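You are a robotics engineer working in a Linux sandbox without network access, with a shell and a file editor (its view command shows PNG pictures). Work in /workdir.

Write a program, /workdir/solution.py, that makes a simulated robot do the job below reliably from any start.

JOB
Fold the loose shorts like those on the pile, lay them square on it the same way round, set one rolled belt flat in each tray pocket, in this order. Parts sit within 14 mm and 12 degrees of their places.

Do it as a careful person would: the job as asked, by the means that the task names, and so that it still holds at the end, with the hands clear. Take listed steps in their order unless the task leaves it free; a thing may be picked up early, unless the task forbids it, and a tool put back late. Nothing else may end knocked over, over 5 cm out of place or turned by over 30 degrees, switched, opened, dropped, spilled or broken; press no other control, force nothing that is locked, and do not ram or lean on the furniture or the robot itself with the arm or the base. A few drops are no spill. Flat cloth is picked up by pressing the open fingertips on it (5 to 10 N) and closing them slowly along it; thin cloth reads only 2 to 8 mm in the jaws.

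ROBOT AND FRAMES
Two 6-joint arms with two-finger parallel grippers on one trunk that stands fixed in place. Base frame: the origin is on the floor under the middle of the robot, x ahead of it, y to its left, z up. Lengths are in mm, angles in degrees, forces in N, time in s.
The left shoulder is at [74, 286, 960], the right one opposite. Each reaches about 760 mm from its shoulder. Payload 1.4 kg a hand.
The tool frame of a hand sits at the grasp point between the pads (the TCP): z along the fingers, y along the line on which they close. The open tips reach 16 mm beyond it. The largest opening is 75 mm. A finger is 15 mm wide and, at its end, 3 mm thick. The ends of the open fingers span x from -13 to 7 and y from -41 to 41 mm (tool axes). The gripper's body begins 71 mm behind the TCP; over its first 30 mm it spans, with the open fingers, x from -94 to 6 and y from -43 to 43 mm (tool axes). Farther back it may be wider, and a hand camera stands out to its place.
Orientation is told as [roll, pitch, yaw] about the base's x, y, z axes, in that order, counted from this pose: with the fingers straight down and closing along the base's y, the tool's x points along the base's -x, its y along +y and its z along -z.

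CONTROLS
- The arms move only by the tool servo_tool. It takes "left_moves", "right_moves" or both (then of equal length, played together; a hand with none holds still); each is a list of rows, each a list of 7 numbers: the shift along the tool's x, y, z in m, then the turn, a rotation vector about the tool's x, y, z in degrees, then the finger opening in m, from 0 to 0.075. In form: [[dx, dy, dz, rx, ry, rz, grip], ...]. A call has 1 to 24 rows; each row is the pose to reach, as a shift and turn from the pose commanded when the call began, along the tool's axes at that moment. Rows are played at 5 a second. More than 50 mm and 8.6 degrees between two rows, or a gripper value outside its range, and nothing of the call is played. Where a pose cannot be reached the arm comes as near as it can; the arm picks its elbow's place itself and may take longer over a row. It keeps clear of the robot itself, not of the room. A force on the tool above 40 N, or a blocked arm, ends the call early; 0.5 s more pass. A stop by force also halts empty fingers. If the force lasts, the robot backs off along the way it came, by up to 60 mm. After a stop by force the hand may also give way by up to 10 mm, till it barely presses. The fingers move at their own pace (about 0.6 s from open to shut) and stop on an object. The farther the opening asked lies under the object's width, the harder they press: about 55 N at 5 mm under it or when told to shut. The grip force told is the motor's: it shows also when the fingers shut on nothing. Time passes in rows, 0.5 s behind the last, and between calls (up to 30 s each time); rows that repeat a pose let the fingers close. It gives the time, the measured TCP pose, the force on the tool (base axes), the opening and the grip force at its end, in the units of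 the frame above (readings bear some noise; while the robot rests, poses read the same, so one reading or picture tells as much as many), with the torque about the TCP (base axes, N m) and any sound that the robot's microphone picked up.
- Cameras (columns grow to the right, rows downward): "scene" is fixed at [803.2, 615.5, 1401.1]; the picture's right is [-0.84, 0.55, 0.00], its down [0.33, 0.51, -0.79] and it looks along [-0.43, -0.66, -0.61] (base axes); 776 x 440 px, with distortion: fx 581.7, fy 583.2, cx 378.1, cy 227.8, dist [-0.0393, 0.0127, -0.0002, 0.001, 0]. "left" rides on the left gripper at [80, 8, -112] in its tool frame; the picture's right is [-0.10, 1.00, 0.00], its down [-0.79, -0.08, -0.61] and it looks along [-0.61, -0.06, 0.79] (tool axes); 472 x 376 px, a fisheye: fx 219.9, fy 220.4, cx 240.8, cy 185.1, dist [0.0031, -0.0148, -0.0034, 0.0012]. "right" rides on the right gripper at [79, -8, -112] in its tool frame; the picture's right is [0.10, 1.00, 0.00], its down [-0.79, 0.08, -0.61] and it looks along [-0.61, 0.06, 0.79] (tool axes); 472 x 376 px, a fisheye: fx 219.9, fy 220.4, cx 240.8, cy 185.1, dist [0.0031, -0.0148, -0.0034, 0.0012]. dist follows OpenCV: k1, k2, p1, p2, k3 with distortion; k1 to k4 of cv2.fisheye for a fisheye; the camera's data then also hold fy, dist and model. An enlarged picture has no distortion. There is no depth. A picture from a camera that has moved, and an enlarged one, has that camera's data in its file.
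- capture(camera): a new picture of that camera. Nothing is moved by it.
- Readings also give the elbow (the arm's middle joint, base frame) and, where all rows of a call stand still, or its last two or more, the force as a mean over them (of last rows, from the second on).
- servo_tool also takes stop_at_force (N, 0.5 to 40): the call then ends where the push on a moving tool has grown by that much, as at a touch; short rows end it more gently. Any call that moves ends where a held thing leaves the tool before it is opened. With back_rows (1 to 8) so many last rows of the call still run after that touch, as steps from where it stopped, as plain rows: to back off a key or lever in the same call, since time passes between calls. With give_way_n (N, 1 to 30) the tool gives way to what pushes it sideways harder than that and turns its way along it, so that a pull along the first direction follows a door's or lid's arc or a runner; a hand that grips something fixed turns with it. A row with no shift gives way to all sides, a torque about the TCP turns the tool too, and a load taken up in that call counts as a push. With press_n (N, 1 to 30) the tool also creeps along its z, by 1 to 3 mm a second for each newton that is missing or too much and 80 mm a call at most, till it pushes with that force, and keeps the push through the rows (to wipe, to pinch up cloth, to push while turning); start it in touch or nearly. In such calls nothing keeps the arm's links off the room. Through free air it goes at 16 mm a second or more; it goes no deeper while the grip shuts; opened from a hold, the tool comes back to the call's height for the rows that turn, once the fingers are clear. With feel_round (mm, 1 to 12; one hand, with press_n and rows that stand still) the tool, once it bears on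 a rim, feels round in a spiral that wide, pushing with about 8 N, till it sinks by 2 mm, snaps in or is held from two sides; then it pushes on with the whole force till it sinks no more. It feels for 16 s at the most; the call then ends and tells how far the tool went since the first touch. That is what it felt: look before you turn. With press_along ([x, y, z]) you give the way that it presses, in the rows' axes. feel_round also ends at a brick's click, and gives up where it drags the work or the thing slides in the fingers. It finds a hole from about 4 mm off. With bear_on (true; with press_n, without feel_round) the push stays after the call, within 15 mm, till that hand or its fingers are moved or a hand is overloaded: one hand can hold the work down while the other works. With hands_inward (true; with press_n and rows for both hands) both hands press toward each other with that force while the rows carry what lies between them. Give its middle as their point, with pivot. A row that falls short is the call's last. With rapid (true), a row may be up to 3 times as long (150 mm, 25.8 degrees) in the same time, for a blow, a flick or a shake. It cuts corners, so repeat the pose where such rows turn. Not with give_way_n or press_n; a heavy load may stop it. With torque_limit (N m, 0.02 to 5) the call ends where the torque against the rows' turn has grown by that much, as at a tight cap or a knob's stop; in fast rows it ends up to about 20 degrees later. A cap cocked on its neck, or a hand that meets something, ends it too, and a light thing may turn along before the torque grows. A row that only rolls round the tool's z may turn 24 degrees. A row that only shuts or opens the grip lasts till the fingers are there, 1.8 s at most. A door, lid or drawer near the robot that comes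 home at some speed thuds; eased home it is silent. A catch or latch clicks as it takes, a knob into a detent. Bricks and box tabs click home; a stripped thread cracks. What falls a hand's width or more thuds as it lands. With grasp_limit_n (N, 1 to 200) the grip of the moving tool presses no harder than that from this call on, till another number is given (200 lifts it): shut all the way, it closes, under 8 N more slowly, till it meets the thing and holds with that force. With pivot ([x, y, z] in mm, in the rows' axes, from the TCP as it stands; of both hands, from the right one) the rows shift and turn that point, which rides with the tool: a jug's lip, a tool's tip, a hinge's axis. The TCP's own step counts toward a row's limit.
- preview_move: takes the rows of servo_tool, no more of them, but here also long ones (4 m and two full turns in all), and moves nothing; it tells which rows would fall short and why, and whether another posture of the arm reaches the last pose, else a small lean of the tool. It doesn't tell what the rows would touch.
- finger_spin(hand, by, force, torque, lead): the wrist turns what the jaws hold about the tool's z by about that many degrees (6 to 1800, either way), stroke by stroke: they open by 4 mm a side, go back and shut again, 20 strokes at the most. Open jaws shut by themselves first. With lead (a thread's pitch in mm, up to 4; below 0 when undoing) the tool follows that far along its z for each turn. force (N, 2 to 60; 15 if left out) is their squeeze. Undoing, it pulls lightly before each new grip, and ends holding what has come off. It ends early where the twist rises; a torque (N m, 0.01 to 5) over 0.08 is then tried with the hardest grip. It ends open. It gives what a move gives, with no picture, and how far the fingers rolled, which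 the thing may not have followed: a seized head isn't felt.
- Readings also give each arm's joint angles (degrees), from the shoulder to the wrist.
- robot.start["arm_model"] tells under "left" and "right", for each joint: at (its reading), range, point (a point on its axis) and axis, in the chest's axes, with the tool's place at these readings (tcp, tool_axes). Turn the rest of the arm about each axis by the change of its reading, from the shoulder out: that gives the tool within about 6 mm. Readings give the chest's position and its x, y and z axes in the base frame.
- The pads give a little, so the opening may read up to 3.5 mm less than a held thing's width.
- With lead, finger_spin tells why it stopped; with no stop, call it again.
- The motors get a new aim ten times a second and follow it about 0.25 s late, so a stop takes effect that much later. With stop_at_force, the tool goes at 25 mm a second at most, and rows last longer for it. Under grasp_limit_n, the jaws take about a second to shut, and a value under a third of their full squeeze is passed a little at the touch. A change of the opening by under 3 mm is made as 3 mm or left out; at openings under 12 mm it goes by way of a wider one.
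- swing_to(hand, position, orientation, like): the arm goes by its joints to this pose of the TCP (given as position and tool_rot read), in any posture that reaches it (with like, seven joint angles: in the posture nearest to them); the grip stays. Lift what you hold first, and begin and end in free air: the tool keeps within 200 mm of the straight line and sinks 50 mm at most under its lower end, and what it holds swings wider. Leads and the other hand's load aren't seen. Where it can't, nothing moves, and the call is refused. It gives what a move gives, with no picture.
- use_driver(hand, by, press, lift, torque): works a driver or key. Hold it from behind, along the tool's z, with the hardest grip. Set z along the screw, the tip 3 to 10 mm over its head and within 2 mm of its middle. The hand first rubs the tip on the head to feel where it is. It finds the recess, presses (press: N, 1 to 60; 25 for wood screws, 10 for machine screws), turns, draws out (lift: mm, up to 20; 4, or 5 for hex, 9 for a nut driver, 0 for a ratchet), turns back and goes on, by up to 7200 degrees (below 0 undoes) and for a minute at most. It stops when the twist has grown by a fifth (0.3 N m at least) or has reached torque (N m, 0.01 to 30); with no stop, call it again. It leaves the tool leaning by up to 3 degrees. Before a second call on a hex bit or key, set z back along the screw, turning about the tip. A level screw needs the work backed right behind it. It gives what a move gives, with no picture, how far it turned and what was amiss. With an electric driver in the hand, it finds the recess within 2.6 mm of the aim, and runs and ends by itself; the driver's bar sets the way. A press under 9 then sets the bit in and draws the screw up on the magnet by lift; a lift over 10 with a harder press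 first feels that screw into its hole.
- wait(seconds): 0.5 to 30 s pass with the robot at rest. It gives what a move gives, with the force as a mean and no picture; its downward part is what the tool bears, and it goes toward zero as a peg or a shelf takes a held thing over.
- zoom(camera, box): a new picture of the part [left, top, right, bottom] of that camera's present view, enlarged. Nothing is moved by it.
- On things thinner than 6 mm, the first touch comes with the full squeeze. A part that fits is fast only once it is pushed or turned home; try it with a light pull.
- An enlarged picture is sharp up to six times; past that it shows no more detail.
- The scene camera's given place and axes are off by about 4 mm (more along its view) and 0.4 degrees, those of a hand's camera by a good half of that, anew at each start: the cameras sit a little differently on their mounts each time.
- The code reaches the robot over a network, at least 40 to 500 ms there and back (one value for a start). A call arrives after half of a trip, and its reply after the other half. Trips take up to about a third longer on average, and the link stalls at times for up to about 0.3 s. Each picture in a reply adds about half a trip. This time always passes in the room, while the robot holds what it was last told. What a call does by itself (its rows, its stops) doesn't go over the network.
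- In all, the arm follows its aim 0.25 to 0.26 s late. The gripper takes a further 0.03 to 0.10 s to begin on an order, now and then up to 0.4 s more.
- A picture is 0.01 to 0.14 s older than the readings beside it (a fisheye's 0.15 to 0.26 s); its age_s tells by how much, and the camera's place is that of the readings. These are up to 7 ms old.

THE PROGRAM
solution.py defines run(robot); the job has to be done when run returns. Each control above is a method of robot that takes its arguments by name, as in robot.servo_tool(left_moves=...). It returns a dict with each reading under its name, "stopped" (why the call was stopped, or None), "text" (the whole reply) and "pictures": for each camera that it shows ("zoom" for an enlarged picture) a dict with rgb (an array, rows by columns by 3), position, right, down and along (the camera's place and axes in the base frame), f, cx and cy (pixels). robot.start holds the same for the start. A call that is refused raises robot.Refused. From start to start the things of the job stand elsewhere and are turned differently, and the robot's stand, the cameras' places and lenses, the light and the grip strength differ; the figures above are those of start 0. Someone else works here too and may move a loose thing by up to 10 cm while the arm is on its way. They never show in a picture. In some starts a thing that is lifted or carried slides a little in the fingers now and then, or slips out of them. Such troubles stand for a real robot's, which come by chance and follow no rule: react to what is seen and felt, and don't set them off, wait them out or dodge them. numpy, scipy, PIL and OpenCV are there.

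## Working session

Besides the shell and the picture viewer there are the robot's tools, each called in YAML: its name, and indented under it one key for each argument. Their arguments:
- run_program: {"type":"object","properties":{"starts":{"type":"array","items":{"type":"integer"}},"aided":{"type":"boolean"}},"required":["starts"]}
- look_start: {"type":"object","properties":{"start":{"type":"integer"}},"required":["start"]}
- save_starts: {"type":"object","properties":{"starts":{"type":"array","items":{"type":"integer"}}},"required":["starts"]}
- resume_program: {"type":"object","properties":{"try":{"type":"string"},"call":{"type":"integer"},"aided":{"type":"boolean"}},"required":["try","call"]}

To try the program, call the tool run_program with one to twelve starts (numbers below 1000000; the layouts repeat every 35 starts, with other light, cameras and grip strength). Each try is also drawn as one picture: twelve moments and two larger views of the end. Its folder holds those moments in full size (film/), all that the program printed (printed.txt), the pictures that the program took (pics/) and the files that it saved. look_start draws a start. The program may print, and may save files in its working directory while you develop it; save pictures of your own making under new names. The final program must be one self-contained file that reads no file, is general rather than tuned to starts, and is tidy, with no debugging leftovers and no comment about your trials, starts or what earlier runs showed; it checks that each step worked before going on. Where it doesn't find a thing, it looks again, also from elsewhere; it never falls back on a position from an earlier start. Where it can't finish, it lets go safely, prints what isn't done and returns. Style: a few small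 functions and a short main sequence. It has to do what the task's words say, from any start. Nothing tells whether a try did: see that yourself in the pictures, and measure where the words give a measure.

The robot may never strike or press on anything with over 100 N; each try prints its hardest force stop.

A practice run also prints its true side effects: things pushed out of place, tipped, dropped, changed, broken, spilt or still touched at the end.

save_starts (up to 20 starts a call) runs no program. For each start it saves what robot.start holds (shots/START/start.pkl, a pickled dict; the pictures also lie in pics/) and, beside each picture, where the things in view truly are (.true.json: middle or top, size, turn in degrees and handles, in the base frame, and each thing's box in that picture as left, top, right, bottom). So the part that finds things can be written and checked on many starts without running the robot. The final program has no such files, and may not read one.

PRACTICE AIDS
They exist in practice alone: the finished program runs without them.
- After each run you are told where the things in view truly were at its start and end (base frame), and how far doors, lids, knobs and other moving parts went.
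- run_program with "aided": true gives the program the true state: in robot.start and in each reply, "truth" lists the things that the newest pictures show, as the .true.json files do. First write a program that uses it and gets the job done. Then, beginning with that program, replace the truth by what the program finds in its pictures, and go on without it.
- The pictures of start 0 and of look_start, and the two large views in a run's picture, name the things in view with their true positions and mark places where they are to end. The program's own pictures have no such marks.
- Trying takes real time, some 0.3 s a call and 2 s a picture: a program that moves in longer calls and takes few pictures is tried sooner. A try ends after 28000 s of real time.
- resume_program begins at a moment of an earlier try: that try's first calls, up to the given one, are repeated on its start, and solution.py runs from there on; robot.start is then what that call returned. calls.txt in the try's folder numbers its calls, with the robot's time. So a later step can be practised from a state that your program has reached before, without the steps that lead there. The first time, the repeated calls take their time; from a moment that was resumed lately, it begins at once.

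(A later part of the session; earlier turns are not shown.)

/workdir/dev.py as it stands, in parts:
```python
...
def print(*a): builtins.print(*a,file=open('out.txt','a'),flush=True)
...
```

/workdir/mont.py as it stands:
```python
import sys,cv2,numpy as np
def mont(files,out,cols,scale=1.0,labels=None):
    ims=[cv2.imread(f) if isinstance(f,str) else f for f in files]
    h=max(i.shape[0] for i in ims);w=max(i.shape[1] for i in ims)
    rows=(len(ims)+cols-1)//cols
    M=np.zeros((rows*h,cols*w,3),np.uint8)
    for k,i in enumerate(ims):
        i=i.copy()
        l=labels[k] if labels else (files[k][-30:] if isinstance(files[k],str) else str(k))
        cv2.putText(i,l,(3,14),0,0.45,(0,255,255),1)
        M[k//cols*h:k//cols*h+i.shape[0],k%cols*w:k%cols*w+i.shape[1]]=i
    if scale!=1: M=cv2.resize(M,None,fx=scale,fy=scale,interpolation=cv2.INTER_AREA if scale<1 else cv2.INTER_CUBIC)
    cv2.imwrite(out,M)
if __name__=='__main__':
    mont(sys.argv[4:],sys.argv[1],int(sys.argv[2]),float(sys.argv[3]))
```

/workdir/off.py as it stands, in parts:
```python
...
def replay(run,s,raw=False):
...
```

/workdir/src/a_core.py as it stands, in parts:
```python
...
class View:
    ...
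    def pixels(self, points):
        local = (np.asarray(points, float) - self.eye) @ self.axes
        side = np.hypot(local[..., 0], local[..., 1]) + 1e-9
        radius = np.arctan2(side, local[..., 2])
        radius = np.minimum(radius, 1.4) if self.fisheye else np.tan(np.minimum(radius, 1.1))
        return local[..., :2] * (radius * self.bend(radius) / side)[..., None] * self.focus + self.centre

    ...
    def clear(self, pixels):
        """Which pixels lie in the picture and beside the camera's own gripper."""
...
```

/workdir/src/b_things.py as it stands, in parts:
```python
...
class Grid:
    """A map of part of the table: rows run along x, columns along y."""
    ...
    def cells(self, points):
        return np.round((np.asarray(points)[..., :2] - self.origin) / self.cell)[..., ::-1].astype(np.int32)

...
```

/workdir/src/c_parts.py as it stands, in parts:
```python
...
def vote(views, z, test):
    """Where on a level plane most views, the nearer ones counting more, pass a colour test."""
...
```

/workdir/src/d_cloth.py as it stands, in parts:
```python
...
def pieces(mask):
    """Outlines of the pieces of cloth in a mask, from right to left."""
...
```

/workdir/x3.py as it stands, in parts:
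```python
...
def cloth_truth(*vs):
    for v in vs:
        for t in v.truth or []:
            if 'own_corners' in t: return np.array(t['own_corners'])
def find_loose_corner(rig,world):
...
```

```bash
cd /workdir; for s in 5 0 14 30 2 18; do echo "## $s"; cut -c1-230 runs/061_start$s/out.txt | grep -v '^  File\|^    \|^Trace\| rim \| corner ' ; done
cat > tv.py <<'E'
# tv.py run starts tagfilter : ortho mosaics of the logged pairs
from off import *
run=sys.argv[1];S=list(map(int,sys.argv[2].split(',')));tags=sys.argv[3].split(',');box=eval(sys.argv[4]) if len(sys.argv)>4 else (160,800,-400,520);cell=float(sys.argv[5]) if len(sys.argv)>5 else 2.4
def ortho(vs,box,cell,z=745):
    G=Grid(box[:2],box[2:],cell);acc=np.zeros((*G.x.shape,3));W=np.full(G.x.shape,1e-30)
    for v in vs:
        px=v.pixels(np.dstack([G.x,G.y,0*G.x+z])).astype(np.float32)
        im=cv2.remap(v.rgb[...,::-1].copy(),px,None,cv2.INTER_CUBIC)/np.exp(v.rig.wood[v.name][::-1])*[150,180,205]
        w=v.clear(px)*(500/np.hypot(np.hypot(G.x-v.eye[0],G.y-v.eye[1]),v.eye[2]-z))**16;acc+=im*w[...,None];W+=w
    im=np.clip(255*(np.maximum(acc/W[...,None],0)/255)**.8,0,255).astype(np.uint8)
    for v in vs[-1:]:
        for t in v.truth or []:
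            for k,q in enumerate(t.get('own_corners',[])): cv2.circle(im,tuple(map(int,G.cells(np.array(q)))),2,[(0,0,255),(0,255,0),(0,255,255),(255,0,255)][k],-1)
    return im[::-1,::-1].copy()
ims=[];lab=[]
for s in S:
    rig,V=replay(run,s)
    for tag in tags:
        W=[v for v in V if tag in v.e['tag']][-2:]
        ims.append(ortho(W,box,cell));lab.append(f'{s} {tag}')
mont(ims,'v/a.png',len(tags) if len(tags)>1 else 3,1,lab)
E
python3 tv.py 061 5,0,14,30,2,18 carry_hem,carry_waist,fold_across,finish,steps "(160,800,-400,520)" 2.5
```

```text
## 5
== survey t 0 real 0
== find_cloth t 96.5 real 99
== clear_table t 130.2 real 128
== hang_up t 215.6 real 189
222 find_tab ( ) -> ([587.1  50.5 740. ] -16.6)
246 pinch ( left [587.1  50.5 740. ] R 36) -> True
== catch_corner t 255.5 real 303
B [[381.0, -8.0, 1101.0], [464.0, 26.0, 1431.0]]
B [[381.0, -15.0, 1102.0], [464.0, 26.0, 1431.0]]
B [[392.0, -23.0, 1100.0], [466.0, 27.0, 1431.0]]
== lay_out t 277.0 real 367
== carry_hem t 289.3 real 423
316 pinch ( right [280.  202.2 740. ] R 36) -> True
328 flip ( right [ 313.8 -330.3  740. ] R 170) -> True
== carry_waist t 328.4 real 525
356 pinch ( right [516.   -8.9 740. ] R 40) -> True
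366 flip ( right [ 709.9 -222.   740. ] R 110) -> True
== smooth t 366.2 real 618
== fold_across t 399.9 real 666
421 scoop ( {left:([490.6 -99.2 740. ] R) right:([ 542.9 -333.1  740. ] R)} 52 13) -> False
<run_path>.Trouble: scoop

## 0
== survey t 0 real 0
== find_cloth t 86.8 real 104
== clear_table t 121.5 real 139
== hang_up t 250.7 real 230
257 find_tab ( ) -> ([586.  313.7 740. ] 11.9)
280 pinch ( left [586.  313.7 740. ] R 36) -> True
== catch_corner t 289.2 real 354
B [[428.0, -38.0, 1093.0], [473.0, 42.0, 1430.0]]
B [[427.0, -38.0, 1094.0], [473.0, 42.0, 1430.0]]
B [[413.0, -34.0, 1095.0], [472.0, 42.0, 1430.0]]
== lay_out t 308.0 real 411
== carry_hem t 321.3 real 468
354 pinch ( right [309.9 256.3 740. ] R 36) -> True
365 flip ( right [ 340.4 -316.3  740. ] R 170) -> True
== carry_waist t 365.3 real 589
390 pinch ( right [507.8  25.  740. ] R 40) -> True
400 flip ( right [ 736.  -181.9  740. ] R 110) -> True
== smooth t 400.1 real 675
== fold_across t 430.9 real 722
   !! 449.8 servo_tool stopped in row 9 (right hand): the held thing left the tool; the commanded pose is now the measured one []
451 scoop ( {left:([516.5 -45.8 740. ] R) right:([ 542.9 -328.5  740. ] R)} 52 13) -> True
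== finish t 464.8 real 820
== end t 489.0 real 836
## 14
== survey t 0 real 0
== find_cloth t 85.9 real 103
== clear_table t 116.5 real 129
== hang_up t 250.2 real 255
256 find_tab ( ) -> ([548.  531.9 740. ] 10.5)
273 pinch ( left [548.  531.9 740. ] R 36) -> True
== catch_corner t 282.2 real 370
B [[456.0, -14.0, 1344.0], [541.0, -27.0, 1195.0]]
B [[457.0, -15.0, 1344.0], [544.0, -22.0, 1194.0]]
B [[456.0, -15.0, 1344.0], [543.0, -25.0, 1195.0]]
== lay_out t 306.3 real 451
   !! 309.8 servo_tool stopped in row 13 (right hand): the held thing left the tool; the commanded pose is now the measured one []
== carry_hem t 317.6 real 507
341 pinch ( left [344. 394. 740.] R 36) -> True
350 flip ( left [344. 188. 740.] R 170) -> True
== carry_waist t 350.3 real 606
   !! 372.0 servo_tool stopped in row 7 (right hand): the arm was blocked (hand on something outside); the commanded pose is now the measured one []
374 pinch ( right [746.6 388.5 740. ] R 40) -> False
<run_path>.Trouble: waist

## 30
== survey t 0 real 0
== find_cloth t 76.5 real 80
== clear_table t 107.8 real 97
== hang_up t 255.8 real 211
261 find_tab ( ) -> ([520.5 539.2 740. ] -8.7)
281 pinch ( left [520.5 539.2 740. ] R 36) -> True
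== catch_corner t 290.4 real 355
B [[453.0, 36.0, 1157.0], [541.0, 103.0, 1011.0]]
B [[453.0, 37.0, 1156.0], [541.0, 107.0, 1011.0]]
B [[453.0, 36.0, 1157.0], [542.0, 102.0, 1011.0]]
== lay_out t 314.4 real 453
== carry_hem t 326.8 real 509
348 pinch ( right [371.7 115.9 740. ] R 36) -> False
<run_path>.Trouble: hem

## 2
== survey t 0 real 0
== find_cloth t 94.0 real 98
== clear_table t 128.7 real 116
   !! 196.5 servo_tool stopped in row 3 (right hand): the held thing left the tool; the commanded pose is now the measured one []
   !! 250.3 servo_tool stopped in row 3 (right hand): the held thing left the tool; the commanded pose is now the measured one []
   !! 301.9 servo_tool stopped in row 3 (right hand): the held thing left the tool; the commanded pose is now the measured one []
   !! 325.8 servo_tool stopped in row 5 (right hand): the held thing left the tool; the commanded pose is now the measured one []
== hang_up t 359.6 real 311
366 find_tab ( ) -> ([425.  284.3 740. ] -15.2)
387 pinch ( left [425.  284.3 740. ] R 36) -> True
== catch_corner t 395.6 real 425
B [[415.0, 65.0, 1335.0], [462.0, 28.0, 1432.0]]
B [[414.0, 61.0, 1335.0], [463.0, 27.0, 1432.0]]
B [[414.0, 62.0, 1335.0], [462.0, 27.0, 1432.0]]
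== lay_out t 417.2 real 500
== carry_hem t 429.7 real 545
459 pinch ( right [294.4 164.7 740. ] R 36) -> True
471 flip ( right [262.3 -48.6 740. ] R 170) -> True
== carry_waist t 471.2 real 663
496 pinch ( right [519.  127.5 740. ] R 40) -> True
506 flip ( right [667.  -62.4 740. ] R 110) -> True
== smooth t 505.6 real 758
== fold_across t 535.7 real 847
   !! 551.9 servo_tool stopped in row 8 (right hand): the force on the tool passed its limit at 40 N (the readings are from after the stop); the commanded pose is now the measured one []
553 scoop ( {left:([454.1 -58.8 740. ] R) right:([ 422.2 -218.8  740. ] R)} 52 13) -> False
<run_path>.Trouble: scoop

## 18
== survey t 0 real 0
== find_cloth t 82.9 real 118
== clear_table t 114.9 real 151
== hang_up t 241.0 real 266
247 find_tab ( ) -> ([456.4 452.9 740. ] -6.6)
266 pinch ( left [456.4 452.9 740. ] R 36) -> True
== catch_corner t 275.8 real 385
B [[456.0, -43.0, 1088.0], [483.0, 35.0, 1429.0]]
B [[460.0, -41.0, 1088.0], [483.0, 35.0, 1429.0]]
B [[449.0, -46.0, 1089.0], [482.0, 34.0, 1429.0]]
== lay_out t 295.6 real 452
== carry_hem t 308.5 real 507
337 pinch ( right [271.5 312.1 740. ] R 36) -> True
349 flip ( right [ 306.3 -162.3  740. ] R 170) -> True
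== carry_waist t 349.1 real 616
377 pinch ( right [542.2 145.2 740. ] R 40) -> True
386 flip ( right [ 705.9 -112.1  740. ] R 110) -> True
== smooth t 385.5 real 696
== fold_across t 415.2 real 737
   !! 424.6 servo_tool stopped in row 3 (right hand): the arm was blocked; the commanded pose is now the measured one ['the right forearm leant on something, up to 19 N']
   !! 426.0 servo_tool None ['the right forearm leant on something, up to 12 N']
426 scoop ( {left:([476.5  34.2 740. ] R) right:([ 495.5 -218.3  740. ] R)} 52 13) -> False
<run_path>.Trouble: scoop
```

View /workdir/v/a.png

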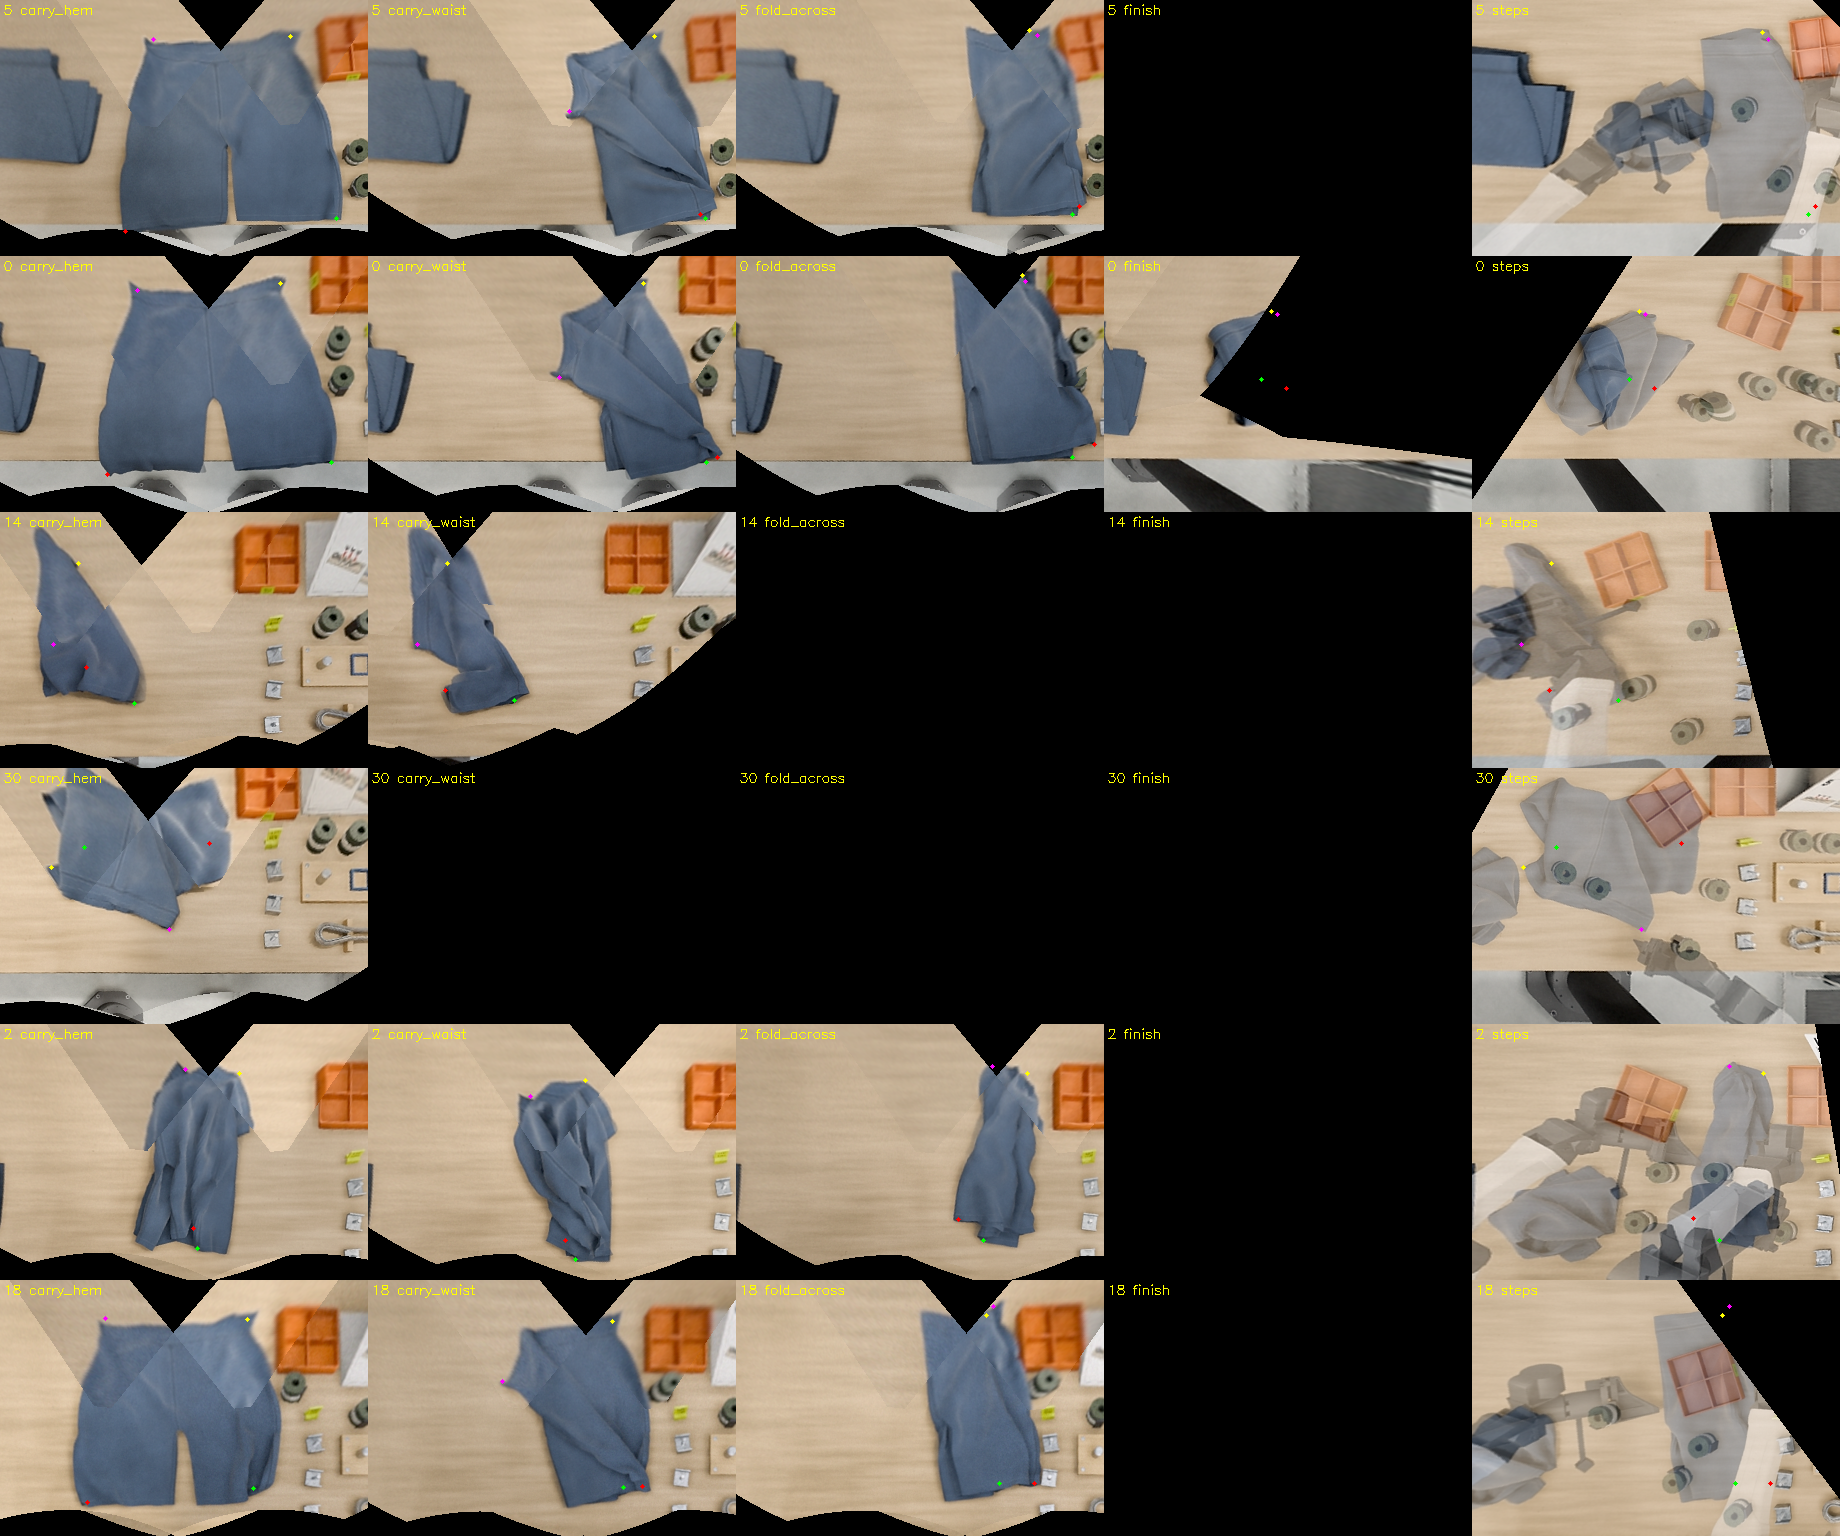

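```bash
cd /workdir; cat > t20.py <<'E'
from off import *
ims=[]
for s in (5,0,14,30,2,18):
    rig,V=replay('061',s);H=[v for v in V if 'find_tab' in v.e['tag']];B=[v for v in V if 'loose' in v.e['tag']]
    v=H[-1];im=v.rgb[...,::-1].copy();m=vote([v],743,is_cloth)>.5
    for O in pieces(m): cv2.polylines(im,[v.pixels(np.c_[O,0*O[:,0]+743]).astype(np.int32)],1,(0,255,0))
    ims.append(im);print(s,len(H),v.eye,v.q)
    for v in B:
        im=(255*(v.rgb[...,::-1]/255.)**.7).astype(np.uint8).copy()
        for t in v.truth:
            for k,q in enumerate(t.get('own_corners',[])): cv2.circle(im,tuple(map(int,v.pixels(q))),2,[(0,0,255),(0,255,0),(0,255,255),(255,0,255)][k],-1)
        ims.append(im)
mont(ims,'v/a.png',5,.72)
E
python3 t20.py
```

```text
5 1 [ 598.1    92.45 1039.78] [ 34.6  61.1  26.6  73.1  92.9 -97.4]
0 1 [ 612.66  307.57 1035.44] [ 12.8  53.9  39.3  73.3  92.5 -95.8]
14 1 [ 573.86  534.49 1027.1 ] [-12.5  64.2  25.7  73.   90.3 -97.6]
30 1 [ 550.71  572.34 1033.5 ] [-17.3  63.2  26.5  73.4  89.3 -95.6]
2 1 [ 439.53  345.74 1038.49] [ 12.7  14.6  99.8  61.6  90.6 -92.9]
18 1 [ 454.24  492.71 1040.07] [ -9.8  32.2  75.7  73.8  89.1 -95. ]
```

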